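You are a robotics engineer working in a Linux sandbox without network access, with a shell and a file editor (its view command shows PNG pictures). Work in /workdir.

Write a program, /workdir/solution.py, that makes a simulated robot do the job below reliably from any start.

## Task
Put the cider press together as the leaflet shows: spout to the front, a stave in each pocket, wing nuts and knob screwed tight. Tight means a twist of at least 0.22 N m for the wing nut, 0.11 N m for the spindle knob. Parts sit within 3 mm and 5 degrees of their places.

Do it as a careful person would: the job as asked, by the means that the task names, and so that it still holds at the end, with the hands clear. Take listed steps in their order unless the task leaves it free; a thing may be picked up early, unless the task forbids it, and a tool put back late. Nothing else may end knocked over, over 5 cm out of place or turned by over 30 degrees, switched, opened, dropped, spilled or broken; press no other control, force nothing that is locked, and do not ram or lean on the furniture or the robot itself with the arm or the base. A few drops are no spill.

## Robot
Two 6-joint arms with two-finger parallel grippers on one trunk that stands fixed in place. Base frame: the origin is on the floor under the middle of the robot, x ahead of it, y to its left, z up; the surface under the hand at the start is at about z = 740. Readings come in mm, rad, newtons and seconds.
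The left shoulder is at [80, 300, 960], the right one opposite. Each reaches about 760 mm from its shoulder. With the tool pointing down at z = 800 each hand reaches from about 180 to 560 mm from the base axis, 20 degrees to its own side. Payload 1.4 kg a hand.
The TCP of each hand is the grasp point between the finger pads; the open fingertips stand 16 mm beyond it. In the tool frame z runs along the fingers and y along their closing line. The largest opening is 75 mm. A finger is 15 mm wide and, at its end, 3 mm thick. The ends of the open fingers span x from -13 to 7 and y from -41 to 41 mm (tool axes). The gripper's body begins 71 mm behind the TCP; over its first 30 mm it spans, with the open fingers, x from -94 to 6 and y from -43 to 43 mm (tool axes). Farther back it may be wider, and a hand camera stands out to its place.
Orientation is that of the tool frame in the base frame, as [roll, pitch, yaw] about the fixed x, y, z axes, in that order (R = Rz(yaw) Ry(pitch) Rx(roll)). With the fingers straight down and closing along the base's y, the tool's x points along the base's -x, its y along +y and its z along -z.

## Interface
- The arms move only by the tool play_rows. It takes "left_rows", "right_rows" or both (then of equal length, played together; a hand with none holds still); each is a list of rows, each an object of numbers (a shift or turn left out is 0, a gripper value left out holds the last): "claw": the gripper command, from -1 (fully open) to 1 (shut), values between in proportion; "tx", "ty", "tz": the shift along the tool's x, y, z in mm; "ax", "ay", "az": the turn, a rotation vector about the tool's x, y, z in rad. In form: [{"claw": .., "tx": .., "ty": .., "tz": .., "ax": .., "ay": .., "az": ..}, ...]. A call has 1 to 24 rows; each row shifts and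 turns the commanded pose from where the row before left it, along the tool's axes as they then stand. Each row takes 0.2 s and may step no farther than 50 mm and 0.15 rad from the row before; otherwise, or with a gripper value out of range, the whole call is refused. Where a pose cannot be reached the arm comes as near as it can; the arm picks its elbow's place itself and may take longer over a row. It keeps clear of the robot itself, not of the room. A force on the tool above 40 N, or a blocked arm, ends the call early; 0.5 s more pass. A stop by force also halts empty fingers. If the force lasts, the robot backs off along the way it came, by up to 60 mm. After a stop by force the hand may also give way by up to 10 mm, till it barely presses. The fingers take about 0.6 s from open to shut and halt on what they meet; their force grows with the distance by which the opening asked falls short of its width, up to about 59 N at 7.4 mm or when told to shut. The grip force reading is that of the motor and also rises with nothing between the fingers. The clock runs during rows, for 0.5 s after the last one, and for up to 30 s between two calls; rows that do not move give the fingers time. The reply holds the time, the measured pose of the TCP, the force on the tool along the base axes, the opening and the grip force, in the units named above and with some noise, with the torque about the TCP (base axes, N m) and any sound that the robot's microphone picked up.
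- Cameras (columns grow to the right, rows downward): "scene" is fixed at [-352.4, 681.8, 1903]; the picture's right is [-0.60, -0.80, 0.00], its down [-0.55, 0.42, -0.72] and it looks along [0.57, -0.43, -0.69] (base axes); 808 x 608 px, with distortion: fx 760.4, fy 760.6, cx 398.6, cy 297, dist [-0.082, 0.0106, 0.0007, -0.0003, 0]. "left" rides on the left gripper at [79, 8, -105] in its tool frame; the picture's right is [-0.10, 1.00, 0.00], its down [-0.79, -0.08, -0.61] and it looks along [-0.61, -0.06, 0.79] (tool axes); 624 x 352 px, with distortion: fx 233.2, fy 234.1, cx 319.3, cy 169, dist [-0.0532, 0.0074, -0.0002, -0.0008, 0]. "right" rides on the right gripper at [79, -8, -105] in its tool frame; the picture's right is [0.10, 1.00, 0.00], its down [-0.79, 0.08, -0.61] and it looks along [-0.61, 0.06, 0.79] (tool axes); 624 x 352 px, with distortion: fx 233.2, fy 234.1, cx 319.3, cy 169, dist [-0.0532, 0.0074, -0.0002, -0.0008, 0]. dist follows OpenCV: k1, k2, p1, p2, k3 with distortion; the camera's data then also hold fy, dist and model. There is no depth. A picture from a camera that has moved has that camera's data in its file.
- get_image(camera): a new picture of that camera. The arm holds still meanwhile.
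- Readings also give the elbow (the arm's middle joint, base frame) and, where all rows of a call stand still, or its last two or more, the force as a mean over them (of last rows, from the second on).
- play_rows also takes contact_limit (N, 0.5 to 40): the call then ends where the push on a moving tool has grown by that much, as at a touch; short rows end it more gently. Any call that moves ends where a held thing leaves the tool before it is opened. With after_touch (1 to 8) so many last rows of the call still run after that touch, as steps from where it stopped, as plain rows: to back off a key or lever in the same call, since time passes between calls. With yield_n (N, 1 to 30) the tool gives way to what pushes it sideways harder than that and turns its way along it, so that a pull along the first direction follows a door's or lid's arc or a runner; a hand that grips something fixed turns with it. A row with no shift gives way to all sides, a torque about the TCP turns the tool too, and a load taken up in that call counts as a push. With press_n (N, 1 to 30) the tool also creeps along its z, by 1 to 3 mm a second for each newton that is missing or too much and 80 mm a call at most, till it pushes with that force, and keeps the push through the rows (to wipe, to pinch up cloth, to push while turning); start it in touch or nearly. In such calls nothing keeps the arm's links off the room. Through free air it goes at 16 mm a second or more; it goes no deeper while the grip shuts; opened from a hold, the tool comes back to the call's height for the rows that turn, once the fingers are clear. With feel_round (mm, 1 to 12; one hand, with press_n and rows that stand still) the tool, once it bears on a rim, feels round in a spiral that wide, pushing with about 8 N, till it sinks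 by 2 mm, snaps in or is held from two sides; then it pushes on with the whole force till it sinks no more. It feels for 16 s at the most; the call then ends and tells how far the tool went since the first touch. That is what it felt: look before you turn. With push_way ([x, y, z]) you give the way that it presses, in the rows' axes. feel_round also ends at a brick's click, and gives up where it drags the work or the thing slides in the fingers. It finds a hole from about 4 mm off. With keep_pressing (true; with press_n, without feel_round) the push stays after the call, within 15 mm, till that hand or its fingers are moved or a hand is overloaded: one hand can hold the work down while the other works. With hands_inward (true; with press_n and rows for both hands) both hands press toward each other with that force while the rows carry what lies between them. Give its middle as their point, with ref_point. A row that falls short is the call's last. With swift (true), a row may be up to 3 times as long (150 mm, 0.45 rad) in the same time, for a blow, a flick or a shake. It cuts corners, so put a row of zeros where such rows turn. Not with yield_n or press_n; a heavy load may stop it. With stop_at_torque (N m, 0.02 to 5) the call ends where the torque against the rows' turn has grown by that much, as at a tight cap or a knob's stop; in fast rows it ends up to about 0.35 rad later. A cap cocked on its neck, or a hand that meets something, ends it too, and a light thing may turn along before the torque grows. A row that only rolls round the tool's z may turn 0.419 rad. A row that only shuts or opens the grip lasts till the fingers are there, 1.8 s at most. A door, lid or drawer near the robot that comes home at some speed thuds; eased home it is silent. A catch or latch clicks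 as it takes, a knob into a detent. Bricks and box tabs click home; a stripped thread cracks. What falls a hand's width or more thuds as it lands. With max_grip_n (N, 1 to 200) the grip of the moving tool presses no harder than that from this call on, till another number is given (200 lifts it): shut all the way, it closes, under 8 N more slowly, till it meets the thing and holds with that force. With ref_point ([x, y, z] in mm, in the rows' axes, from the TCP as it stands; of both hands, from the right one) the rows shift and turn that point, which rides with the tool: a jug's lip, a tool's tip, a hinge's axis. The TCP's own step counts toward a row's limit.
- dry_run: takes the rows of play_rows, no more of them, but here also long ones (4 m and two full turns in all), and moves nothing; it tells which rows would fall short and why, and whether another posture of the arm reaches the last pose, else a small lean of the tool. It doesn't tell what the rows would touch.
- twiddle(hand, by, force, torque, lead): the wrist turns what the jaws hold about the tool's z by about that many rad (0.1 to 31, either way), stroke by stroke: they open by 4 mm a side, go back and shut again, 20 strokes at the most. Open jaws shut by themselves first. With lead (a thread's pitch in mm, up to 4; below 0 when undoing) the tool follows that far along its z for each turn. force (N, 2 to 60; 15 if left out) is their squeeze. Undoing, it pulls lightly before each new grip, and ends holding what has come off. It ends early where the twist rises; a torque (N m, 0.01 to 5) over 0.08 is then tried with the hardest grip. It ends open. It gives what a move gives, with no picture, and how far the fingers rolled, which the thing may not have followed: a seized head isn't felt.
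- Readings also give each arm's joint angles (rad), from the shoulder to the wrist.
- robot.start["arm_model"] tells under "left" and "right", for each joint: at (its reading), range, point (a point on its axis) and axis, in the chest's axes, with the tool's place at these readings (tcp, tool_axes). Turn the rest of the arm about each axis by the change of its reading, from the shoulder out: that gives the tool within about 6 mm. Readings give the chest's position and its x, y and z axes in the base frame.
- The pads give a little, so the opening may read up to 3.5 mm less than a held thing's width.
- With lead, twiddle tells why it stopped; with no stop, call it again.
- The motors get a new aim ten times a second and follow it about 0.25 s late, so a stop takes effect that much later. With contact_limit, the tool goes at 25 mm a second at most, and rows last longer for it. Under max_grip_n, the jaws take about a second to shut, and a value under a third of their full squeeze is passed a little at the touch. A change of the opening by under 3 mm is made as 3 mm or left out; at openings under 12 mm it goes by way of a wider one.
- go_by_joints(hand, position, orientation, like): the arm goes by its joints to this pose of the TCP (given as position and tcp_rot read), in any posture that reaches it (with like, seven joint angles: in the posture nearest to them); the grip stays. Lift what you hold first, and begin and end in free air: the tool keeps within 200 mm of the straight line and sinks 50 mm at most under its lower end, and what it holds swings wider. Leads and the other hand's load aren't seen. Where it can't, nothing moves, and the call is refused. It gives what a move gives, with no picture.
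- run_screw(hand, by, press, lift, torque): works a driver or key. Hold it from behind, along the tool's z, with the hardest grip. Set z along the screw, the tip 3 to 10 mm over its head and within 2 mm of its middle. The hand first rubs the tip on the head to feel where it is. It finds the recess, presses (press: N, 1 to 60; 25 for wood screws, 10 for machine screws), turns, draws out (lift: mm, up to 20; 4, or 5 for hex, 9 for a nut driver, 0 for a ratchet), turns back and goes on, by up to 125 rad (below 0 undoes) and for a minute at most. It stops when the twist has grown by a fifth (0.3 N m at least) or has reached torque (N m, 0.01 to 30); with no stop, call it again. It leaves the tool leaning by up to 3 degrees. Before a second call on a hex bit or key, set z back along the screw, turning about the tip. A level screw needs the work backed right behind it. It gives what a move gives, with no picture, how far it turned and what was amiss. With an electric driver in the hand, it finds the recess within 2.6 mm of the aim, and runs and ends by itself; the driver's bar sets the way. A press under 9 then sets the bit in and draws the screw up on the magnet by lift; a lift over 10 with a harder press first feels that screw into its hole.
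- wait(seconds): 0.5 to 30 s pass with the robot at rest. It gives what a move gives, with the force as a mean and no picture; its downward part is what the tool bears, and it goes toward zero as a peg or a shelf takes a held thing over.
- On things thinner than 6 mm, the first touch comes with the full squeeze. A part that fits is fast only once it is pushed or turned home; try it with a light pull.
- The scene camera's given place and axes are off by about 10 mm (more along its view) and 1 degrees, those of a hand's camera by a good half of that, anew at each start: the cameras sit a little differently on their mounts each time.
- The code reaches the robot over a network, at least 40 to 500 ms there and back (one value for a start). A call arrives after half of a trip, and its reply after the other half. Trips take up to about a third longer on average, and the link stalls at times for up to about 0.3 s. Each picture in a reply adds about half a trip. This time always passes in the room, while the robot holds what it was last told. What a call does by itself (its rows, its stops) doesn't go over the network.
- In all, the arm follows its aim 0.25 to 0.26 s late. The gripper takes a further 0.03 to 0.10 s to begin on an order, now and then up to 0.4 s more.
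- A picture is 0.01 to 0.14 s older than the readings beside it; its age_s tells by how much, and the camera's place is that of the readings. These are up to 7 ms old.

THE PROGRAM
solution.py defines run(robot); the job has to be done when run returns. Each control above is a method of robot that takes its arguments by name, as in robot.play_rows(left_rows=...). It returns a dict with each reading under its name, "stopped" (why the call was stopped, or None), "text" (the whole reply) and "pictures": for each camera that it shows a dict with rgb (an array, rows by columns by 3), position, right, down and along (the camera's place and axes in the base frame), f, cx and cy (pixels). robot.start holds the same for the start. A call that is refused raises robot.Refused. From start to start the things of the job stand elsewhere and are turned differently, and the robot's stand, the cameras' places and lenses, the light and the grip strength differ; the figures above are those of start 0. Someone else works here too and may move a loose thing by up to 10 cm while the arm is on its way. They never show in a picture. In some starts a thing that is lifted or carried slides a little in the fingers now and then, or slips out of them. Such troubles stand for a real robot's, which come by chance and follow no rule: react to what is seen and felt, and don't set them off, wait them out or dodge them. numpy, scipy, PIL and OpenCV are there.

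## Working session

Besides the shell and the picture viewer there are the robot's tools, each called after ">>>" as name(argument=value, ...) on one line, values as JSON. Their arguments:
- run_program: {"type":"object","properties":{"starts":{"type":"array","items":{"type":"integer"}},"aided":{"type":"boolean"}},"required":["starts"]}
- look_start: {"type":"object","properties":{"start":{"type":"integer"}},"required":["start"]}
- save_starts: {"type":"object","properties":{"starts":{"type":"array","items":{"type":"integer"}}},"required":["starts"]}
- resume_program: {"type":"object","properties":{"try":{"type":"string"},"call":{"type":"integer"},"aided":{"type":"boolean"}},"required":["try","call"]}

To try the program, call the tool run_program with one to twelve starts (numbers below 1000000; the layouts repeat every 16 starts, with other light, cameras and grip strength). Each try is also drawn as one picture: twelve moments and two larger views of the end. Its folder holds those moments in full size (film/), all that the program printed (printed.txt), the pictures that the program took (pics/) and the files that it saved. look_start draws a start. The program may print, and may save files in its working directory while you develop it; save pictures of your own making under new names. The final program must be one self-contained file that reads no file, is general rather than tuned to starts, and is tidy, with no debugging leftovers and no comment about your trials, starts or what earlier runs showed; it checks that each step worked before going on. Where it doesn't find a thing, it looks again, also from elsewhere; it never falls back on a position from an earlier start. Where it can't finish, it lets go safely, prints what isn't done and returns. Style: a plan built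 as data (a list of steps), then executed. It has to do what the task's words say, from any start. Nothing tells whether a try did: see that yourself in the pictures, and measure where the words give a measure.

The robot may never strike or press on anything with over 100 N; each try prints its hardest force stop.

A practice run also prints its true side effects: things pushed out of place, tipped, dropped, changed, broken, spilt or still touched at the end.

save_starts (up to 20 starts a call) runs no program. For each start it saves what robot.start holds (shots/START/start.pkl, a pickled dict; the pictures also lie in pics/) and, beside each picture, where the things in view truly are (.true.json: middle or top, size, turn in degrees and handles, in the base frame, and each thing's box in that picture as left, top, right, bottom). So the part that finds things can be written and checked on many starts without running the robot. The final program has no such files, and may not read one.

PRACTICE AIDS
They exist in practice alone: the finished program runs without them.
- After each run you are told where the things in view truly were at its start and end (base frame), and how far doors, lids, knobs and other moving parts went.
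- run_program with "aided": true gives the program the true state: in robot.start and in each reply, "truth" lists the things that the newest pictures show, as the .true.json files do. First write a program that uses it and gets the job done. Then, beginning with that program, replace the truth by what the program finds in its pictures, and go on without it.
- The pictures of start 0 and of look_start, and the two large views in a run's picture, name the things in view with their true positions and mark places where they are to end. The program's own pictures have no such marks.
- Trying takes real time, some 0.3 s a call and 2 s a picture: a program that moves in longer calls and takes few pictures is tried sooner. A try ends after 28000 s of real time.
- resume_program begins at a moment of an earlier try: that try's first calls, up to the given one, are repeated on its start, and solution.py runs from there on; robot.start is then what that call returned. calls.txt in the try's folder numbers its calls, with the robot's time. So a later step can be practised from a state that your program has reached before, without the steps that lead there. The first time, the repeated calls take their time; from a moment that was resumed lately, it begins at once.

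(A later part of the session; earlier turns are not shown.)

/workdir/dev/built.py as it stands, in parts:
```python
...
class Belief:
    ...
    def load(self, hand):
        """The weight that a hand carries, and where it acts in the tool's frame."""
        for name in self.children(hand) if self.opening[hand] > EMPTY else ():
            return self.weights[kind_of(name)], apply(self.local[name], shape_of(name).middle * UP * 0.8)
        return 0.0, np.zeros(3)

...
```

>>> run_program(starts=[159,160,161,162,163,164,165])

```text
start 159: the program ran to its end; ended at 2712 s after 1378 calls; force stops 0; side effects: none; picture: runs/054_start159/film.png
truly, at the start (base frame, mm): juice pan middle [408.0, -327.0, 752.0], turned 78.0 degrees; oak stave middle [367.0, 328.0, 796.0], turned -90.0 degrees; oak stave middle [367.0, 294.0, 796.0], turned -90.0 degrees; oak stave middle [367.0, 260.0, 796.0], turned -90.0 degrees; oak stave middle [367.0, 226.0, 796.0], turned -90.0 degrees; oak stave middle [367.0, 192.0, 796.0], turned -90.0 degrees; oak stave middle [433.0, 311.0, 796.0], turned -90.0 degrees; oak stave middle [433.0, 277.0, 796.0], turned -90.0 degrees; oak stave middle [433.0, 243.0, 796.0], turned -90.0 degrees; oak stave middle [433.0, 209.0, 796.0], turned -90.0 degrees; basket hoop middle [581.0, 273.0, 750.0], turned -107.0 degrees; pressing plate middle [386.0, 436.0, 790.0], turned -23.0 degrees; press yoke middle [703.0, -125.0, 757.0], turned -150.0 degrees; post washer middle [329.0, 16.0, 755.0], turned -97.0 degrees; post washer middle [323.0, -36.0, 755.0], turned -97.0 degrees; hand wheel middle [646.0, -288.0, 746.0], turned -180.0 degrees
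truly, at the end (base frame, mm): juice pan middle [483.0, 0.0, 778.0], turned -91.0 degrees; oak stave middle [466.0, -48.0, 820.0], turned -121.0 degrees; oak stave middle [467.0, 49.0, 820.0], turned -61.0 degrees; oak stave middle [551.0, -1.0, 820.0], turned 180.0 degrees; oak stave middle [537.0, -37.0, 820.0], turned -41.0 degrees; oak stave middle [538.0, 36.0, 820.0], turned -141.0 degrees; oak stave middle [442.0, -19.0, 820.0], turned -161.0 degrees; oak stave middle [443.0, 19.0, 820.0], turned -21.0 degrees; oak stave middle [506.0, 55.0, 820.0], turned -101.0 degrees; oak stave middle [504.0, -56.0, 820.0], turned -81.0 degrees; basket hoop middle [495.0, 0.0, 862.0], turned 161.0 degrees; pressing plate middle [495.0, 0.0, 838.0], turned -91.0 degrees; press yoke middle [495.0, 0.0, 949.0], turned -90.0 degrees; post washer middle [495.0, -102.0, 943.0], turned 151.0 degrees; post washer middle [494.0, 102.0, 943.0], turned -129.0 degrees; hand wheel middle [494.0, 0.0, 984.0], turned 180.0 degrees
2704 s: the press is put together

start 160: the program ran to its end; ended at 2485 s after 1253 calls; force stops 0; side effects: none; picture: runs/054_start160/film.png
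truly, at the start (base frame, mm): juice pan middle [364.0, -302.0, 752.0], turned 85.0 degrees; oak stave middle [307.0, 337.0, 796.0], turned -96.0 degrees; oak stave middle [303.0, 303.0, 796.0], turned -96.0 degrees; oak stave middle [300.0, 269.0, 796.0], turned -96.0 degrees; oak stave middle [296.0, 235.0, 796.0], turned -96.0 degrees; oak stave middle [293.0, 201.0, 796.0], turned -96.0 degrees; oak stave middle [371.0, 313.0, 796.0], turned -96.0 degrees; oak stave middle [367.0, 279.0, 796.0], turned -96.0 degrees; oak stave middle [364.0, 245.0, 796.0], turned -96.0 degrees; oak stave middle [360.0, 211.0, 796.0], turned -96.0 degrees; basket hoop middle [613.0, 237.0, 750.0], turned 102.0 degrees; pressing plate middle [519.0, 449.0, 790.0], turned 140.0 degrees; press yoke middle [679.0, 59.0, 792.0], turned -178.0 degrees; post washer middle [309.0, 16.0, 755.0], turned -79.0 degrees; post washer middle [319.0, -35.0, 755.0], turned -79.0 degrees; hand wheel middle [545.0, -217.0, 746.0], turned -88.0 degrees
truly, at the end (base frame, mm): juice pan middle [432.0, -1.0, 778.0], turned -90.0 degrees; oak stave middle [500.0, -1.0, 820.0], turned 180.0 degrees; oak stave middle [416.0, 48.0, 820.0], turned 120.0 degrees; oak stave middle [487.0, 35.0, 820.0], turned -140.0 degrees; oak stave middle [454.0, 55.0, 820.0], turned -100.0 degrees; oak stave middle [487.0, -37.0, 820.0], turned -40.0 degrees; oak stave middle [454.0, -56.0, 820.0], turned -80.0 degrees; oak stave middle [392.0, -20.0, 820.0], turned -160.0 degrees; oak stave middle [392.0, 18.0, 820.0], turned 159.0 degrees; oak stave middle [416.0, -50.0, 820.0], turned -120.0 degrees; basket hoop middle [444.0, -2.0, 863.0], turned 118.0 degrees; pressing plate middle [445.0, 0.0, 838.0],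 turned 113.0 degrees; press yoke middle [445.0, 0.0, 949.0], turned 90.0 degrees; post washer middle [445.0, 102.0, 943.0], turned -1.0 degrees; post washer middle [445.0, -101.0, 943.0], turned 55.0 degrees; hand wheel middle [445.0, 0.0, 984.0], turned -90.0 degrees
530 s: the stave 4 has shifted in the fingers
549 s: the stave 4 has shifted in the fingers
2480 s: the press is put together

start 161: the program ran to its end; ended at 2773 s after 1575 calls; force stops 0; side effects: none; picture: runs/054_start161/film.png
truly, at the start (base frame, mm): juice pan middle [348.0, -293.0, 752.0], turned -75.0 degrees; oak stave middle [326.0, 320.0, 796.0], turned -106.0 degrees; oak stave middle [316.0, 288.0, 796.0], turned -106.0 degrees; oak stave middle [307.0, 255.0, 796.0], turned -106.0 degrees; oak stave middle [297.0, 222.0, 796.0], turned -106.0 degrees; oak stave middle [288.0, 190.0, 796.0], turned -106.0 degrees; oak stave middle [384.0, 286.0, 796.0], turned -106.0 degrees; oak stave middle [375.0, 253.0, 796.0], turned -106.0 degrees; oak stave middle [365.0, 220.0, 796.0], turned -106.0 degrees; oak stave middle [356.0, 188.0, 796.0], turned -106.0 degrees; basket hoop middle [581.0, 267.0, 750.0], turned 58.0 degrees; pressing plate middle [449.0, 450.0, 790.0], turned -172.0 degrees; press yoke middle [698.0, -4.0, 757.0], turned -90.0 degrees; post washer middle [283.0, 25.0, 755.0], turned -94.0 degrees; post washer middle [279.0, -27.0, 755.0], turned -94.0 degrees; hand wheel middle [575.0, -254.0, 746.0], turned -71.0 degrees
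truly, at the end (base frame, mm): juice pan middle [432.0, -1.0, 778.0], turned -90.0 degrees; oak stave middle [500.0, -1.0, 820.0], turned 180.0 degrees; oak stave middle [487.0, 35.0, 820.0], turned -140.0 degrees; oak stave middle [416.0, 48.0, 820.0], turned 120.0 degrees; oak stave middle [454.0, 54.0, 820.0], turned -100.0 degrees; oak stave middle [487.0, -37.0, 820.0], turned -41.0 degrees; oak stave middle [454.0, -56.0, 820.0], turned -80.0 degrees; oak stave middle [392.0, 19.0, 820.0], turned -20.0 degrees; oak stave middle [392.0, -20.0, 820.0], turned -160.0 degrees; oak stave middle [416.0, -50.0, 820.0], turned -120.0 degrees; basket hoop middle [444.0, 0.0, 862.0], turned 14.0 degrees; pressing plate middle [445.0, -1.0, 838.0], turned 56.0 degrees; press yoke middle [444.0, 0.0, 949.0], turned -90.0 degrees; post washer middle [446.0, 102.0, 943.0], turned 37.0 degrees; post washer middle [444.0, -102.0, 943.0], turned 172.0 degrees; hand wheel middle [445.0, 1.0, 984.0], turned -90.0 degrees
1181 s: the hand has no room at the nut 1
2767 s: the press is put together

start 162: the program ran to its end; ended at 2351 s after 1051 calls; force stops 0; side effects: none; picture: runs/054_start162/film.png
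truly, at the start (base frame, mm): juice pan middle [380.0, -336.0, 752.0], turned 90.0 degrees; oak stave middle [357.0, 417.0, 796.0], turned -83.0 degrees; oak stave middle [361.0, 383.0, 796.0], turned -83.0 degrees; oak stave middle [365.0, 350.0, 796.0], turned -83.0 degrees; oak stave middle [369.0, 316.0, 796.0], turned -83.0 degrees; oak stave middle [373.0, 282.0, 796.0], turned -83.0 degrees; oak stave middle [424.0, 408.0, 796.0], turned -83.0 degrees; oak stave middle [429.0, 375.0, 796.0], turned -83.0 degrees; oak stave middle [433.0, 341.0, 796.0], turned -83.0 degrees; oak stave middle [437.0, 307.0, 796.0], turned -83.0 degrees; basket hoop middle [671.0, 331.0, 750.0], turned 19.0 degrees; pressing plate middle [670.0, 528.0, 790.0], turned -148.0 degrees; press yoke middle [612.0, 74.0, 801.0], turned 57.0 degrees; post washer middle [358.0, 112.0, 755.0], turned -80.0 degrees; post washer middle [367.0, 61.0, 755.0], turned -80.0 degrees; hand wheel middle [627.0, -199.0, 746.0], turned -62.0 degrees
truly, at the end (base frame, mm): juice pan middle [482.0, 49.0, 778.0], turned -90.0 degrees; oak stave middle [537.0, 85.0, 820.0], turned 39.0 degrees; oak stave middle [537.0, 13.0, 820.0], turned 140.0 degrees; oak stave middle [442.0, 68.0, 820.0], turned 160.0 degrees; oak stave middle [467.0, 97.0, 820.0], turned -60.0 degrees; oak stave middle [466.0, 1.0, 820.0], turned -120.0 degrees; oak stave middle [504.0, 104.0, 820.0], turned -100.0 degrees; oak stave middle [504.0, -6.0, 820.0], turned -79.0 degrees; oak stave middle [551.0, 49.0, 820.0], turned -179.0 degrees; oak stave middle [442.0, 30.0, 820.0], turned -160.0 degrees; basket hoop middle [495.0, 48.0, 862.0], turned 41.0 degrees; pressing plate middle [494.0, 49.0, 838.0], turned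 165.0 degrees; press yoke middle [495.0, 50.0, 949.0], turned 90.0 degrees; post washer middle [496.0, 152.0, 943.0], turned 120.0 degrees; post washer middle [495.0, -53.0, 943.0], turned -35.0 degrees; hand wheel middle [495.0, 50.0, 984.0], turned 3.0 degrees
2346 s: the press is put together

start 163: the program ran to its end; ended at 2134 s after 1046 calls; force stops 1, the hardest at 40 N; side effects: none; picture: runs/054_start163/film.png
truly, at the start (base frame, mm): juice pan middle [359.0, -318.0, 752.0], turned -98.0 degrees; oak stave middle [363.0, 375.0, 796.0], turned -98.0 degrees; oak stave middle [358.0, 341.0, 796.0], turned -98.0 degrees; oak stave middle [353.0, 308.0, 796.0], turned -98.0 degrees; oak stave middle [348.0, 274.0, 796.0], turned -98.0 degrees; oak stave middle [343.0, 240.0, 796.0], turned -98.0 degrees; oak stave middle [426.0, 348.0, 796.0], turned -98.0 degrees; oak stave middle [421.0, 315.0, 796.0], turned -98.0 degrees; oak stave middle [416.0, 281.0, 796.0], turned -98.0 degrees; oak stave middle [411.0, 248.0, 796.0], turned -98.0 degrees; basket hoop middle [566.0, 237.0, 750.0], turned -2.0 degrees; pressing plate middle [625.0, 397.0, 790.0], turned -100.0 degrees; press yoke middle [692.0, 3.0, 791.0], turned 117.0 degrees; post washer middle [324.0, 47.0, 755.0], turned -100.0 degrees; post washer middle [315.0, -5.0, 755.0], turned -100.0 degrees; hand wheel middle [613.0, -254.0, 746.0], turned -73.0 degrees
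truly, at the end (base frame, mm): juice pan middle [432.0, 0.0, 778.0], turned -90.0 degrees; oak stave middle [416.0, -49.0, 820.0], turned -120.0 degrees; oak stave middle [416.0, 48.0, 820.0], turned -60.0 degrees; oak stave middle [500.0, 0.0, 820.0], turned -180.0 degrees; oak stave middle [487.0, 36.0, 820.0], turned -140.0 degrees; oak stave middle [487.0, -37.0, 820.0], turned -40.0 degrees; oak stave middle [392.0, -20.0, 820.0], turned -160.0 degrees; oak stave middle [391.0, 19.0, 820.0], turned -21.0 degrees; oak stave middle [454.0, -56.0, 820.0], turned -80.0 degrees; oak stave middle [454.0, 54.0, 820.0], turned -100.0 degrees; basket hoop middle [445.0, 0.0, 862.0], turned -62.0 degrees; pressing plate middle [445.0, -1.0, 838.0], turned -142.0 degrees; press yoke middle [445.0, -1.0, 949.0], turned 90.0 degrees; post washer middle [445.0, 101.0, 943.0], turned -141.0 degrees; post washer middle [445.0, -102.0, 943.0], turned 19.0 degrees; hand wheel middle [444.0, -1.0, 984.0], turned -90.0 degrees
2128 s: the press is put together

start 164: the program ran to its end; ended at 2423 s after 1284 calls; force stops 0; side effects: none; picture: runs/054_start164/film.png
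truly, at the start (base frame, mm): juice pan middle [455.0, -368.0, 752.0], turned -85.0 degrees; oak stave middle [401.0, 319.0, 796.0], turned -97.0 degrees; oak stave middle [397.0, 285.0, 796.0], turned -97.0 degrees; oak stave middle [393.0, 251.0, 796.0], turned -97.0 degrees; oak stave middle [389.0, 218.0, 796.0], turned -97.0 degrees; oak stave middle [385.0, 184.0, 796.0], turned -97.0 degrees; oak stave middle [465.0, 294.0, 796.0], turned -97.0 degrees; oak stave middle [461.0, 260.0, 796.0], turned -97.0 degrees; oak stave middle [457.0, 227.0, 796.0], turned -97.0 degrees; oak stave middle [453.0, 193.0, 796.0], turned -97.0 degrees; basket hoop middle [767.0, 160.0, 750.0], turned -170.0 degrees; pressing plate middle [476.0, 422.0, 790.0], turned 54.0 degrees; press yoke middle [655.0, -43.0, 794.0], turned -23.0 degrees; post washer middle [371.0, -24.0, 755.0], turned -78.0 degrees; post washer middle [382.0, -75.0, 755.0], turned -78.0 degrees; hand wheel middle [660.0, -252.0, 746.0], turned 95.0 degrees
truly, at the end (base frame, mm): juice pan middle [532.0, -50.0, 778.0], turned -90.0 degrees; oak stave middle [554.0, 5.0, 820.0], turned -100.0 degrees; oak stave middle [516.0, -1.0, 820.0], turned -60.0 degrees; oak stave middle [491.0, -30.0, 820.0], turned 161.0 degrees; oak stave middle [600.0, -50.0, 820.0], turned 180.0 degrees; oak stave middle [587.0, -14.0, 820.0], turned -140.0 degrees; oak stave middle [492.0, -69.0, 820.0], turned -160.0 degrees; oak stave middle [516.0, -98.0, 820.0], turned -120.0 degrees; oak stave middle [554.0, -105.0, 820.0], turned -80.0 degrees; oak stave middle [587.0, -86.0, 820.0], turned 140.0 degrees; basket hoop middle [545.0, -48.0, 863.0], turned -139.0 degrees; pressing plate middle [545.0, -51.0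, 838.0], turned -8.0 degrees; press yoke middle [546.0, -49.0, 949.0], turned -90.0 degrees; post washer middle [544.0, -152.0, 943.0], turned 12.0 degrees; post washer middle [545.0, 51.0, 943.0], turned -145.0 degrees; hand wheel middle [545.0, -49.0, 984.0], turned 90.0 degrees
1125 s: the nut 2 is not where it was
2418 s: the press is put together

start 165: the program ran to its end; ended at 2631 s after 1173 calls; force stops 0; side effects: none; picture: runs/054_start165/film.png
truly, at the start (base frame, mm): juice pan middle [506.0, -291.0, 752.0], turned -73.0 degrees; oak stave middle [440.0, 420.0, 796.0], turned -82.0 degrees; oak stave middle [445.0, 386.0, 796.0], turned -82.0 degrees; oak stave middle [450.0, 352.0, 796.0], turned -82.0 degrees; oak stave middle [455.0, 319.0, 796.0], turned -82.0 degrees; oak stave middle [460.0, 285.0, 796.0], turned -82.0 degrees; oak stave middle [507.0, 412.0, 796.0], turned -82.0 degrees; oak stave middle [512.0, 379.0, 796.0], turned -82.0 degrees; oak stave middle [517.0, 345.0, 796.0], turned -82.0 degrees; oak stave middle [522.0, 312.0, 796.0], turned -82.0 degrees; basket hoop middle [747.0, 327.0, 750.0], turned -85.0 degrees; pressing plate middle [801.0, 493.0, 790.0], turned -81.0 degrees; press yoke middle [754.0, 185.0, 792.0], turned 176.0 degrees; post washer middle [452.0, 77.0, 755.0], turned -81.0 degrees; post washer middle [460.0, 26.0, 755.0], turned -81.0 degrees; hand wheel middle [732.0, -147.0, 746.0], turned -62.0 degrees
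truly, at the end (base frame, mm): juice pan middle [582.0, 100.0, 778.0], turned -90.0 degrees; oak stave middle [604.0, 45.0, 820.0], turned -80.0 degrees; oak stave middle [650.0, 100.0, 820.0], turned -180.0 degrees; oak stave middle [637.0, 64.0, 820.0], turned -40.0 degrees; oak stave middle [637.0, 136.0, 820.0], turned 40.0 degrees; oak stave middle [604.0, 154.0, 820.0], turned -100.0 degrees; oak stave middle [567.0, 52.0, 820.0], turned -121.0 degrees; oak stave middle [541.0, 120.0, 820.0], turned 161.0 degrees; oak stave middle [566.0, 149.0, 820.0], turned -60.0 degrees; oak stave middle [542.0, 81.0, 820.0], turned -160.0 degrees; basket hoop middle [595.0, 100.0, 863.0], turned -115.0 degrees; pressing plate middle [595.0, 99.0, 838.0], turned -62.0 degrees; press yoke middle [595.0, 100.0, 949.0], turned 90.0 degrees; post washer middle [595.0, 201.0, 943.0], turned -129.0 degrees; post washer middle [594.0, -2.0, 943.0], turned -146.0 degrees; hand wheel middle [595.0, 100.0, 984.0], turned -90.0 degrees
1190 s: the nut 1 is not where it was
2625 s: the press is put together
```

```bash
cd /workdir; ls runs/054_start159 runs/054_start159/film; ls runs/054_start159/pics | tail -4; tail -12 runs/054_start159/calls.txt; cat runs/054_start159/pics/$(ls runs/054_start159/pics | grep json | tail -1) | head -c 600
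```

```text
runs/054_start159:
calls.txt
film
film.png
pics
printed.txt
solution.py

runs/054_start159/film:
00_0s.png
01_57s.png
02_149s.png
03_262s.png
04_419s.png
05_640s.png
06_889s.png
07_1169s.png
08_1452s.png
09_1787s.png
10_2203s.png
11_2712s.png
982_left.json
982_left.png
995_left.json
995_left.png
1367 2694.1 s play_rows
1368 2695.2 s play_rows
1369 2696.4 s play_rows
1370 2697.5 s play_rows
1371 2698.5 s play_rows
1372 2699.7 s play_rows
1373 2700.8 s play_rows
1374 2702.0 s play_rows
1375 2704.1 s play_rows
1376 2704.4 s get_image
1377 2710.1 s play_rows
1378 2711.5 s play_rows
{"position": [513.6, 228.5, 1018.6], "right": [0.9804, -0.1795, 0.0806], "down": [-0.1396, -0.3456, 0.9279], "along": [-0.1387, -0.921, -0.364], "f": 233.2, "cx": 319.3, "cy": 169.0, "fy": 234.1, "dist": [-0.0532, 0.0074, -0.0002, -0.0008, 0], "model": "radial", "age_s": 0.041}
```

```bash
cd /workdir; cat > dev/t91.py <<'E'
"""The last picture that each run's program took (upright), enlarged round the press."""
import sys,glob,json,cv2,numpy as np
ims=[]
for run in sys.argv[1:]:
    d='/workdir/runs/'+run.replace(':','_start');f=max(glob.glob(d+'/pics/*.png'),key=lambda p:int(p.split('/')[-1].split('_')[0]))
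    im=cv2.imread(f);j=json.load(open(f[:-3]+'json'))
    if j['down'][2]>0: im=im[::-1,::-1].copy()
    im=cv2.resize(im[60:352,112:512],None,fx=1.6,fy=1.6,interpolation=cv2.INTER_CUBIC);cv2.putText(im,run+' '+f.split('/')[-1],(5,16),0,.5,(0,255,255));ims.append(im)
while len(ims)%3: ims.append(ims[0]*0)
cv2.imwrite('/workdir/view/a.png',np.vstack([np.hstack(ims[k:k+3]) for k in range(0,len(ims),3)]))
E
python dev/t91.py 054:159 054:160 054:161 054:162 054:163 054:164 054:165
```

```text
(no output)
```

View /workdir/view/a.png

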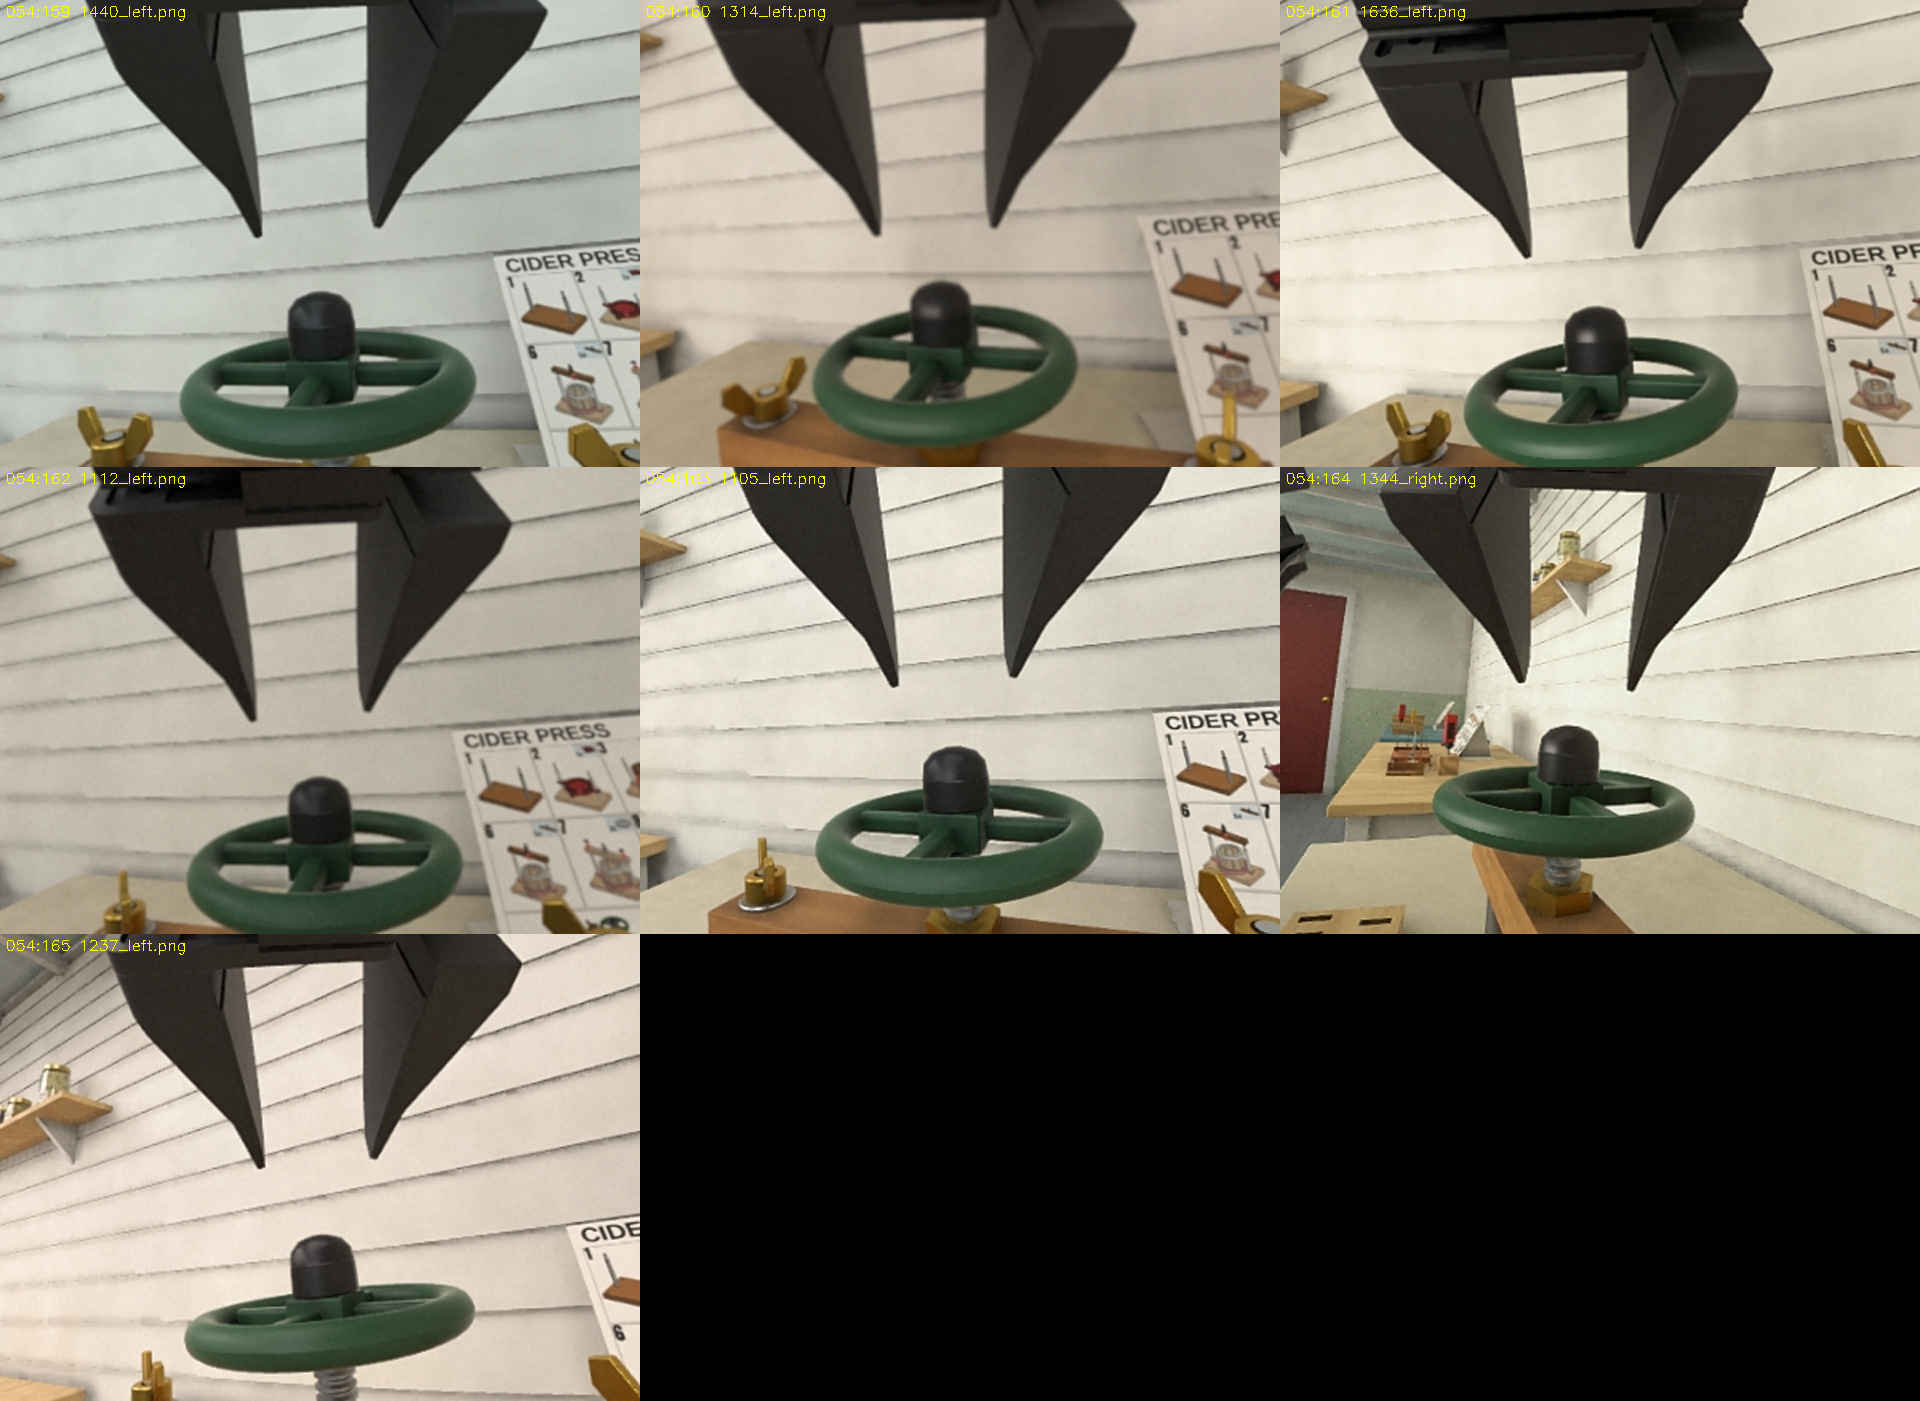

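```bash
cd /workdir; cat > dev/t92.py <<'E'
"""The last close view of each nut: RUN@x,y (the press's axis)."""
import sys,glob,json,cv2,numpy as np
ims=[]
for arg in sys.argv[1:]:
    run,xy=arg.split('@');x,y=map(float,xy.split(','))
    d='/workdir/runs/'+run.replace(':','_start');fs=sorted(glob.glob(d+'/pics/*.png'),key=lambda p:-int(p.split('/')[-1].split('_')[0]))
    for s in (1,-1):
        P=np.array([x,y+102*s,950])
        for f in fs:
            j=json.load(open(f[:-3]+'json'));c=np.array([j['right'],j['down'],j['along']])@(P-j['position'])
            if c[2]<30 or np.linalg.norm(c)>200: continue
            u=c[:2]/c[2]*j['f']+(j['cx'],j['cy'])
            if abs(u[0]-319)<70 and 40<u[1]<300:
                im=cv2.getRectSubPix(cv2.imread(f),(130,130),tuple(map(float,u)))
                if j['down'][2]>0: im=im[::-1,::-1].copy()
                im=cv2.resize(im,None,fx=2.4,fy=2.4,interpolation=cv2.INTER_CUBIC);cv2.putText(im,run[4:]+' '+f.split('/')[-1],(5,16),0,.5,(0,0,255));ims.append(im);break
        else: ims.append(np.zeros((312,312,3),np.uint8))
while len(ims)%6: ims.append(ims[0]*0)
cv2.imwrite('/workdir/view/a.png',np.vstack([np.hstack(ims[k:k+6]) for k in range(0,len(ims),6)]))
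E
python dev/t92.py 054:159@495,0 054:160@445,0 054:161@445,0 054:162@495,50 054:163@445,0 054:164@545,-50 054:165@595,100
```

```text
(no output)
```

View /workdir/view/a.png

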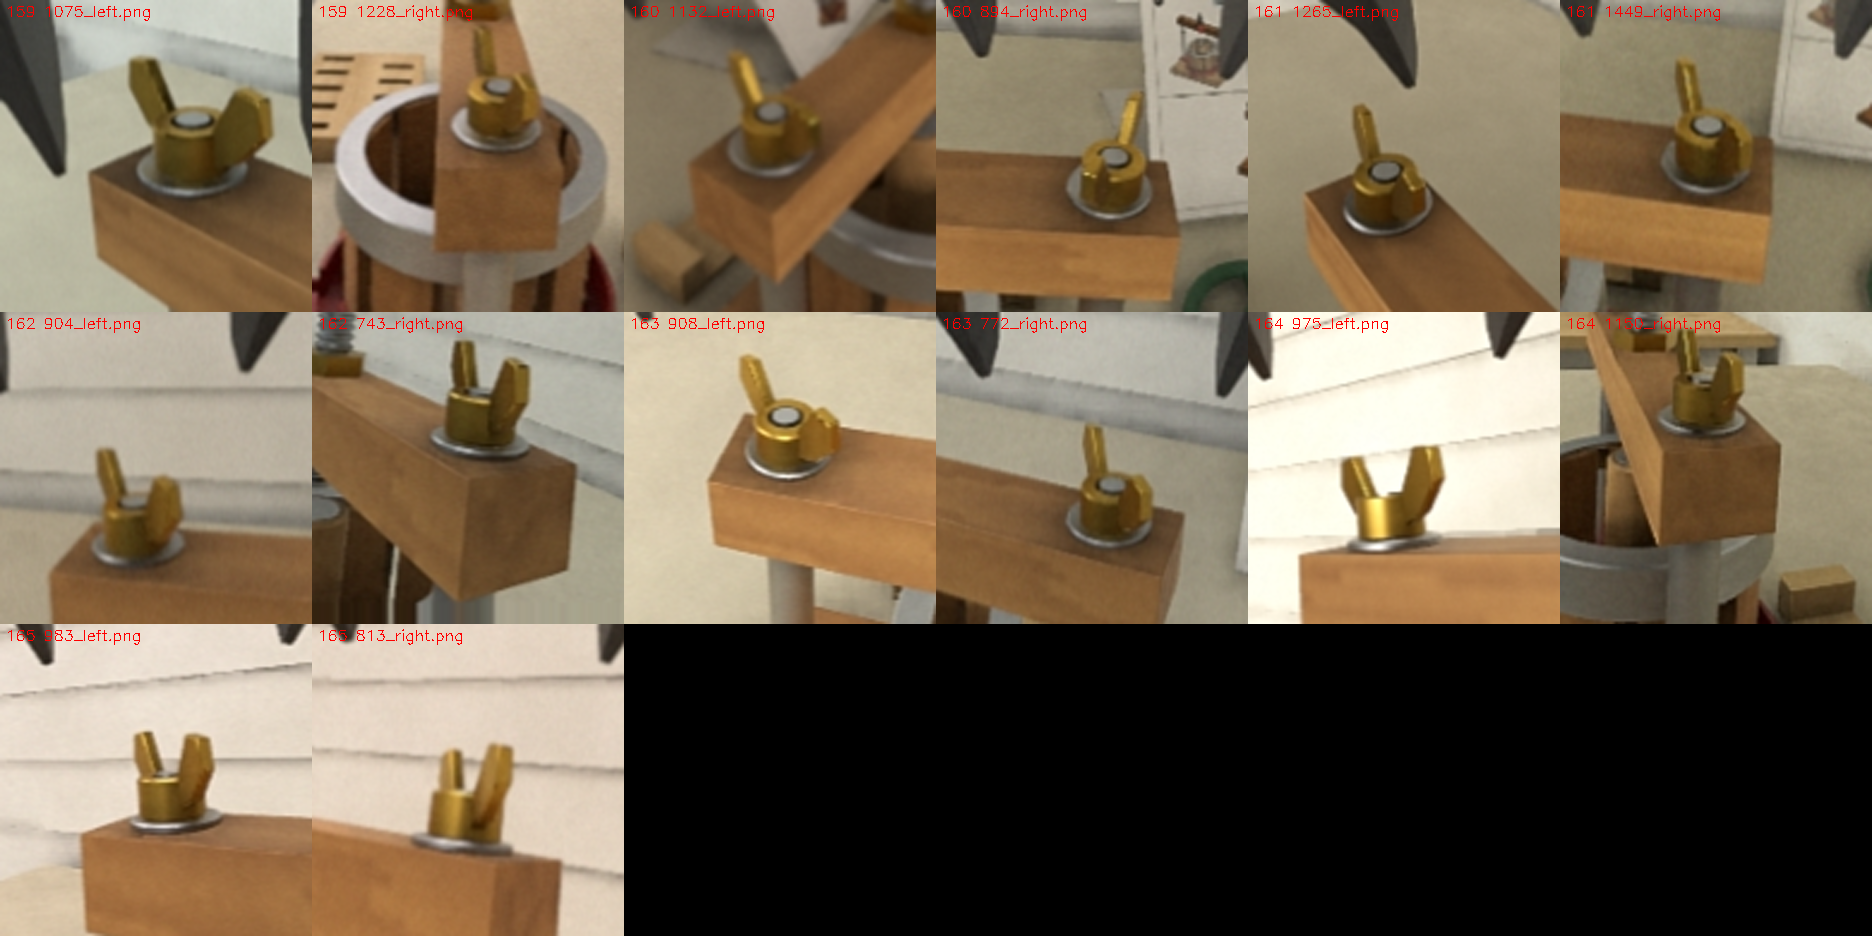

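```bash
cd /workdir; cp solution.py dev/solution_054.py; md5sum solution.py runs/054_start159/solution.py
```

```text
10696488ad8c6471a8f36ec3d2baf35c  solution.py
10696488ad8c6471a8f36ec3d2baf35c  runs/054_start159/solution.py
```

>>> run_program(starts=[166,167,168,169,170,171,173])

```text
start 166: the program ran to its end; ended at 2640 s after 1202 calls; force stops 0; side effects: none; picture: runs/055_start166/film.png
truly, at the start (base frame, mm): juice pan middle [461.0, -327.0, 752.0], turned 0.0 degrees; oak stave middle [328.0, 405.0, 796.0], turned -81.0 degrees; oak stave middle [334.0, 372.0, 796.0], turned -81.0 degrees; oak stave middle [339.0, 338.0, 796.0], turned -81.0 degrees; oak stave middle [345.0, 305.0, 796.0], turned -81.0 degrees; oak stave middle [350.0, 271.0, 796.0], turned -81.0 degrees; oak stave middle [396.0, 399.0, 796.0], turned -81.0 degrees; oak stave middle [402.0, 366.0, 796.0], turned -81.0 degrees; oak stave middle [407.0, 332.0, 796.0], turned -81.0 degrees; oak stave middle [413.0, 298.0, 796.0], turned -81.0 degrees; basket hoop middle [540.0, 323.0, 750.0], turned -168.0 degrees; pressing plate middle [576.0, 521.0, 790.0], turned -13.0 degrees; press yoke middle [631.0, 81.0, 775.0], turned -24.0 degrees; post washer middle [347.0, 68.0, 755.0], turned -69.0 degrees; post washer middle [366.0, 20.0, 755.0], turned -69.0 degrees; hand wheel middle [617.0, -122.0, 746.0], turned -90.0 degrees
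truly, at the end (base frame, mm): juice pan middle [483.0, 99.0, 778.0], turned -89.0 degrees; oak stave middle [538.0, 64.0, 820.0], turned 140.0 degrees; oak stave middle [538.0, 136.0, 820.0], turned -140.0 degrees; oak stave middle [551.0, 99.0, 820.0], turned -180.0 degrees; oak stave middle [468.0, 51.0, 820.0], turned -120.0 degrees; oak stave middle [466.0, 147.0, 820.0], turned -60.0 degrees; oak stave middle [504.0, 155.0, 820.0], turned -99.0 degrees; oak stave middle [443.0, 80.0, 820.0], turned -160.0 degrees; oak stave middle [505.0, 44.0, 820.0], turned -80.0 degrees; oak stave middle [442.0, 118.0, 820.0], turned -20.0 degrees; basket hoop middle [496.0, 100.0, 862.0], turned 97.0 degrees; pressing plate middle [495.0, 100.0, 838.0], turned -101.0 degrees; press yoke middle [495.0, 101.0, 949.0], turned 90.0 degrees; post washer middle [495.0, 203.0, 943.0], turned -124.0 degrees; post washer middle [495.0, -3.0, 943.0], turned -69.0 degrees; hand wheel middle [495.0, 101.0, 984.0], turned -90.0 degrees
2633 s: the press is put together

start 167: the program ran to its end; ended at 2448 s after 1170 calls; force stops 0; side effects: none; picture: runs/055_start167/film.png
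truly, at the start (base frame, mm): juice pan middle [347.0, -266.0, 752.0], turned -104.0 degrees; oak stave middle [308.0, 471.0, 796.0], turned -88.0 degrees; oak stave middle [309.0, 437.0, 796.0], turned -88.0 degrees; oak stave middle [311.0, 403.0, 796.0], turned -88.0 degrees; oak stave middle [312.0, 369.0, 796.0], turned -88.0 degrees; oak stave middle [313.0, 335.0, 796.0], turned -88.0 degrees; oak stave middle [375.0, 456.0, 796.0], turned -88.0 degrees; oak stave middle [376.0, 422.0, 796.0], turned -88.0 degrees; oak stave middle [377.0, 388.0, 796.0], turned -88.0 degrees; oak stave middle [378.0, 354.0, 796.0], turned -88.0 degrees; basket hoop middle [518.0, 473.0, 750.0], turned 175.0 degrees; pressing plate middle [348.0, 632.0, 790.0], turned 144.0 degrees; press yoke middle [619.0, 162.0, 792.0], turned 31.0 degrees; post washer middle [320.0, 178.0, 755.0], turned -86.0 degrees; post washer middle [324.0, 126.0, 755.0], turned -86.0 degrees; hand wheel middle [556.0, -53.0, 746.0], turned -88.0 degrees
truly, at the end (base frame, mm): juice pan middle [432.0, 151.0, 778.0], turned -90.0 degrees; oak stave middle [454.0, 96.0, 820.0], turned -80.0 degrees; oak stave middle [487.0, 115.0, 820.0], turned -39.0 degrees; oak stave middle [454.0, 206.0, 820.0], turned 79.0 degrees; oak stave middle [488.0, 187.0, 820.0], turned -140.0 degrees; oak stave middle [501.0, 150.0, 820.0], turned 180.0 degrees; oak stave middle [416.0, 199.0, 820.0], turned -61.0 degrees; oak stave middle [416.0, 103.0, 820.0], turned -119.0 degrees; oak stave middle [392.0, 171.0, 820.0], turned -21.0 degrees; oak stave middle [392.0, 132.0, 820.0], turned -160.0 degrees; basket hoop middle [444.0, 150.0, 862.0], turned 78.0 degrees; pressing plate middle [445.0, 150.0, 838.0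], turned 141.0 degrees; press yoke middle [446.0, 150.0, 949.0], turned -90.0 degrees; post washer middle [445.0, 253.0, 943.0], turned 153.0 degrees; post washer middle [445.0, 48.0, 943.0], turned -56.0 degrees; hand wheel middle [446.0, 151.0, 984.0], turned -90.0 degrees
1109 s: the nut 1 has shifted in the fingers
1221 s: the nut 2 has moved
2443 s: the press is put together

start 168: the program ran to its end; ended at 1155 s after 497 calls; force stops 0; side effects: none; picture: runs/055_start168/film.png
truly, at the start (base frame, mm): juice pan middle [410.0, -226.0, 752.0], turned -81.0 degrees; oak stave middle [333.0, 405.0, 796.0], turned -89.0 degrees; oak stave middle [334.0, 371.0, 796.0], turned -89.0 degrees; oak stave middle [334.0, 337.0, 796.0], turned -89.0 degrees; oak stave middle [335.0, 303.0, 796.0], turned -89.0 degrees; oak stave middle [335.0, 269.0, 796.0], turned -89.0 degrees; oak stave middle [400.0, 389.0, 796.0], turned -89.0 degrees; oak stave middle [400.0, 355.0, 796.0], turned -89.0 degrees; oak stave middle [401.0, 321.0, 796.0], turned -89.0 degrees; oak stave middle [401.0, 287.0, 796.0], turned -89.0 degrees; basket hoop middle [565.0, 359.0, 750.0], turned -113.0 degrees; pressing plate middle [477.0, 557.0, 790.0], turned -158.0 degrees; press yoke middle [713.0, 161.0, 791.0], turned 146.0 degrees; post washer middle [342.0, 110.0, 755.0], turned -103.0 degrees; post washer middle [330.0, 60.0, 755.0], turned -103.0 degrees; hand wheel middle [613.0, -140.0, 746.0], turned 61.0 degrees
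truly, at the end (base frame, mm): juice pan middle [483.0, 100.0, 778.0], turned -90.0 degrees; oak stave middle [537.0, 64.0, 820.0], turned 140.0 degrees; oak stave middle [504.0, 155.0, 820.0], turned 80.0 degrees; oak stave middle [538.0, 135.0, 820.0], turned -140.0 degrees; oak stave middle [551.0, 99.0, 820.0], turned 180.0 degrees; oak stave middle [467.0, 148.0, 820.0], turned -61.0 degrees; oak stave middle [504.0, 45.0, 820.0], turned -80.0 degrees; oak stave middle [467.0, 52.0, 820.0], turned -121.0 degrees; oak stave middle [442.0, 119.0, 820.0], turned 159.0 degrees; oak stave middle [442.0, 81.0, 820.0], turned -160.0 degrees; basket hoop middle [494.0, 100.0, 862.0], turned 142.0 degrees; pressing plate middle [494.0, 101.0, 838.0], turned 118.0 degrees; press yoke middle [704.0, 163.0, 791.0], turned 147.0 degrees; post washer middle [342.0, 110.0, 755.0], turned -103.0 degrees; post washer middle [330.0, 60.0, 755.0], turned -103.0 degrees; hand wheel middle [613.0, -140.0, 746.0], turned 61.0 degrees
908 s: the yoke has slipped out of the fingers
958 s: the yoke is not where it was
978 s: the yoke is not where it was
1005 s: the yoke is not where it was
1028 s: the yoke is not where it was
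1051 s: the yoke is not where it was
1071 s: the yoke is not where it was
1093 s: the yoke is not where it was
1117 s: the yoke is not where it was
1141 s: the yoke is not where it was
1141 s: giving up (Mishap('the yoke is not in its place')); not done: yoke, washer, washer, nut, nut, nut, nut, wheel, knob

start 169: the program ran to its end; ended at 2770 s after 1524 calls; force stops 1, the hardest at 40 N; side effects: none; picture: runs/055_start169/film.png
truly, at the start (base frame, mm): juice pan middle [430.0, -311.0, 752.0], turned -63.0 degrees; oak stave middle [438.0, 326.0, 796.0], turned -112.0 degrees; oak stave middle [426.0, 294.0, 796.0], turned -112.0 degrees; oak stave middle [413.0, 262.0, 796.0], turned -112.0 degrees; oak stave middle [400.0, 231.0, 796.0], turned -112.0 degrees; oak stave middle [388.0, 199.0, 796.0], turned -112.0 degrees; oak stave middle [493.0, 285.0, 796.0], turned -112.0 degrees; oak stave middle [481.0, 254.0, 796.0], turned -112.0 degrees; oak stave middle [468.0, 222.0, 796.0], turned -112.0 degrees; oak stave middle [455.0, 191.0, 796.0], turned -112.0 degrees; basket hoop middle [674.0, 211.0, 750.0], turned 104.0 degrees; pressing plate middle [538.0, 463.0, 790.0], turned 80.0 degrees; press yoke middle [686.0, -20.0, 797.0], turned 33.0 degrees; post washer middle [390.0, 14.0, 755.0], turned -65.0 degrees; post washer middle [412.0, -33.0, 755.0], turned -65.0 degrees; hand wheel middle [660.0, -205.0, 746.0], turned 90.0 degrees
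truly, at the end (base frame, mm): juice pan middle [532.0, -1.0, 778.0], turned -90.0 degrees; oak stave middle [516.0, -49.0, 820.0], turned -120.0 degrees; oak stave middle [554.0, 54.0, 820.0], turned -100.0 degrees; oak stave middle [554.0, -56.0, 820.0], turned -80.0 degrees; oak stave middle [600.0, -1.0, 820.0], turned -180.0 degrees; oak stave middle [587.0, -37.0, 820.0], turned 140.0 degrees; oak stave middle [492.0, -20.0, 820.0], turned -160.0 degrees; oak stave middle [516.0, 48.0, 820.0], turned -59.0 degrees; oak stave middle [491.0, 19.0, 820.0], turned 160.0 degrees; basket hoop middle [544.0, 0.0, 862.0], turned 42.0 degrees; pressing plate middle [546.0, 0.0, 838.0], turned 20.0 degrees; press yoke middle [545.0, -1.0, 949.0], turned 90.0 degrees; post washer middle [546.0, -102.0, 943.0], turned -112.0 degrees; post washer middle [545.0, 102.0, 943.0], turned 113.0 degrees; hand wheel middle [545.0, 0.0, 984.0], turned 90.0 degrees; wing nut middle [545.0, -102.0, 956.0], turned -59.0 degrees
2307 s: the wheel does not sit right
2763 s: the press is put together

start 170: the program ran to its end; ended at 2247 s after 999 calls; force stops 0; side effects: none; picture: runs/055_start170/film.png
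truly, at the start (base frame, mm): juice pan middle [365.0, -324.0, 752.0], turned -90.0 degrees; oak stave middle [314.0, 321.0, 796.0], turned -90.0 degrees; oak stave middle [314.0, 287.0, 796.0], turned -90.0 degrees; oak stave middle [314.0, 253.0, 796.0], turned -90.0 degrees; oak stave middle [314.0, 219.0, 796.0], turned -90.0 degrees; oak stave middle [313.0, 185.0, 796.0], turned -90.0 degrees; oak stave middle [380.0, 303.0, 796.0], turned -90.0 degrees; oak stave middle [380.0, 269.0, 796.0], turned -90.0 degrees; oak stave middle [380.0, 235.0, 796.0], turned -90.0 degrees; oak stave middle [380.0, 201.0, 796.0], turned -90.0 degrees; basket hoop middle [534.0, 262.0, 750.0], turned -96.0 degrees; pressing plate middle [549.0, 430.0, 790.0], turned 133.0 degrees; press yoke middle [673.0, 54.0, 791.0], turned 93.0 degrees; post washer middle [300.0, 6.0, 755.0], turned -74.0 degrees; post washer middle [314.0, -44.0, 755.0], turned -74.0 degrees; hand wheel middle [548.0, -225.0, 746.0], turned -107.0 degrees
truly, at the end (base frame, mm): juice pan middle [432.0, 1.0, 778.0], turned -90.0 degrees; oak stave middle [500.0, 1.0, 820.0], turned 179.0 degrees; oak stave middle [487.0, 37.0, 820.0], turned -140.0 degrees; oak stave middle [416.0, 49.0, 820.0], turned 121.0 degrees; oak stave middle [454.0, 56.0, 820.0], turned -99.0 degrees; oak stave middle [487.0, -35.0, 820.0], turned -39.0 degrees; oak stave middle [392.0, -18.0, 820.0], turned -160.0 degrees; oak stave middle [392.0, 20.0, 820.0], turned 160.0 degrees; oak stave middle [416.0, -48.0, 820.0], turned -120.0 degrees; oak stave middle [454.0, -54.0, 820.0], turned -79.0 degrees; basket hoop middle [446.0, 0.0, 862.0], turned -171.0 degrees; pressing plate middle [445.0, 0.0, 838.0], turned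 82.0 degrees; press yoke middle [445.0, 1.0, 949.0], turned 90.0 degrees; post washer middle [444.0, 102.0, 943.0], turned -137.0 degrees; post washer middle [445.0, -101.0, 943.0], turned -125.0 degrees; hand wheel middle [445.0, 0.0, 984.0], turned -90.0 degrees
1216 s: the nut 1 has slipped out of the fingers
2242 s: the press is put together

start 171: the program ran to its end; ended at 2442 s after 1154 calls; force stops 1, the hardest at 40 N; side effects: none; picture: runs/055_start171/film.png
truly, at the start (base frame, mm): juice pan middle [325.0, -327.0, 752.0], turned 91.0 degrees; oak stave middle [309.0, 328.0, 796.0], turned -88.0 degrees; oak stave middle [310.0, 294.0, 796.0], turned -88.0 degrees; oak stave middle [312.0, 260.0, 796.0], turned -88.0 degrees; oak stave middle [313.0, 226.0, 796.0], turned -88.0 degrees; oak stave middle [314.0, 192.0, 796.0], turned -88.0 degrees; oak stave middle [376.0, 313.0, 796.0], turned -88.0 degrees; oak stave middle [377.0, 279.0, 796.0], turned -88.0 degrees; oak stave middle [378.0, 245.0, 796.0], turned -88.0 degrees; oak stave middle [379.0, 211.0, 796.0], turned -88.0 degrees; basket hoop middle [517.0, 250.0, 750.0], turned -86.0 degrees; pressing plate middle [333.0, 425.0, 790.0], turned -10.0 degrees; press yoke middle [626.0, 23.0, 792.0], turned 171.0 degrees; post washer middle [326.0, -17.0, 755.0], turned -97.0 degrees; post washer middle [320.0, -69.0, 755.0], turned -97.0 degrees; hand wheel middle [553.0, -259.0, 746.0], turned -91.0 degrees
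truly, at the end (base frame, mm): juice pan middle [432.0, 1.0, 778.0], turned -90.0 degrees; oak stave middle [487.0, 37.0, 820.0], turned 40.0 degrees; oak stave middle [488.0, -35.0, 820.0], turned -40.0 degrees; oak stave middle [417.0, 49.0, 820.0], turned 120.0 degrees; oak stave middle [501.0, 1.0, 820.0], turned -180.0 degrees; oak stave middle [417.0, -47.0, 820.0], turned -120.0 degrees; oak stave middle [392.0, 20.0, 820.0], turned -20.0 degrees; oak stave middle [392.0, -19.0, 820.0], turned -159.0 degrees; oak stave middle [454.0, -54.0, 820.0], turned -79.0 degrees; oak stave middle [454.0, 56.0, 820.0], turned -99.0 degrees; basket hoop middle [445.0, 2.0, 862.0], turned 172.0 degrees; pressing plate middle [445.0, 0.0, 838.0], turned -82.0 degrees; press yoke middle [445.0, 0.0, 949.0], turned -90.0 degrees; post washer middle [445.0, 102.0, 943.0], turned -116.0 degrees; post washer middle [445.0, -101.0, 943.0], turned 106.0 degrees; hand wheel middle [445.0, 0.0, 984.0], turned -89.0 degrees
2436 s: the press is put together

start 173: the program ran to its end; ended at 3169 s after 1734 calls; force stops 0; side effects: none; picture: runs/055_start173/film.png
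truly, at the start (base frame, mm): juice pan middle [434.0, -297.0, 752.0], turned 103.0 degrees; oak stave middle [437.0, 374.0, 796.0], turned -102.0 degrees; oak stave middle [430.0, 341.0, 796.0], turned -102.0 degrees; oak stave middle [423.0, 308.0, 796.0], turned -102.0 degrees; oak stave middle [416.0, 274.0, 796.0], turned -102.0 degrees; oak stave middle [409.0, 241.0, 796.0], turned -102.0 degrees; oak stave middle [498.0, 344.0, 796.0], turned -102.0 degrees; oak stave middle [491.0, 311.0, 796.0], turned -102.0 degrees; oak stave middle [484.0, 278.0, 796.0], turned -102.0 degrees; oak stave middle [477.0, 244.0, 796.0], turned -102.0 degrees; basket hoop middle [649.0, 268.0, 750.0], turned -121.0 degrees; pressing plate middle [756.0, 448.0, 790.0], turned 23.0 degrees; press yoke middle [672.0, 22.0, 797.0], turned 14.0 degrees; post washer middle [407.0, 32.0, 755.0], turned -73.0 degrees; post washer middle [422.0, -18.0, 755.0], turned -73.0 degrees; hand wheel middle [648.0, -191.0, 746.0], turned -92.0 degrees
truly, at the end (base frame, mm): juice pan middle [532.0, 50.0, 778.0], turned -90.0 degrees; oak stave middle [554.0, 105.0, 820.0], turned -100.0 degrees; oak stave middle [587.0, 14.0, 820.0], turned 140.0 degrees; oak stave middle [587.0, 86.0, 820.0], turned -140.0 degrees; oak stave middle [554.0, -5.0, 820.0], turned -80.0 degrees; oak stave middle [600.0, 50.0, 820.0], turned 180.0 degrees; oak stave middle [491.0, 31.0, 820.0], turned -160.0 degrees; oak stave middle [516.0, 98.0, 820.0], turned -60.0 degrees; oak stave middle [492.0, 69.0, 820.0], turned 160.0 degrees; oak stave middle [516.0, 2.0, 820.0], turned -121.0 degrees; basket hoop middle [545.0, 49.0, 862.0], turned -157.0 degrees; pressing plate middle [545.0, 50.0, 838.0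], turned 37.0 degrees; press yoke middle [545.0, 50.0, 949.0], turned -90.0 degrees; post washer middle [545.0, 152.0, 943.0], turned -83.0 degrees; post washer middle [544.0, -52.0, 943.0], turned 167.0 degrees; hand wheel middle [545.0, 50.0, 984.0], turned 0.0 degrees
1266 s: the nut 2 has slipped out of the fingers
3163 s: the press is put together
```

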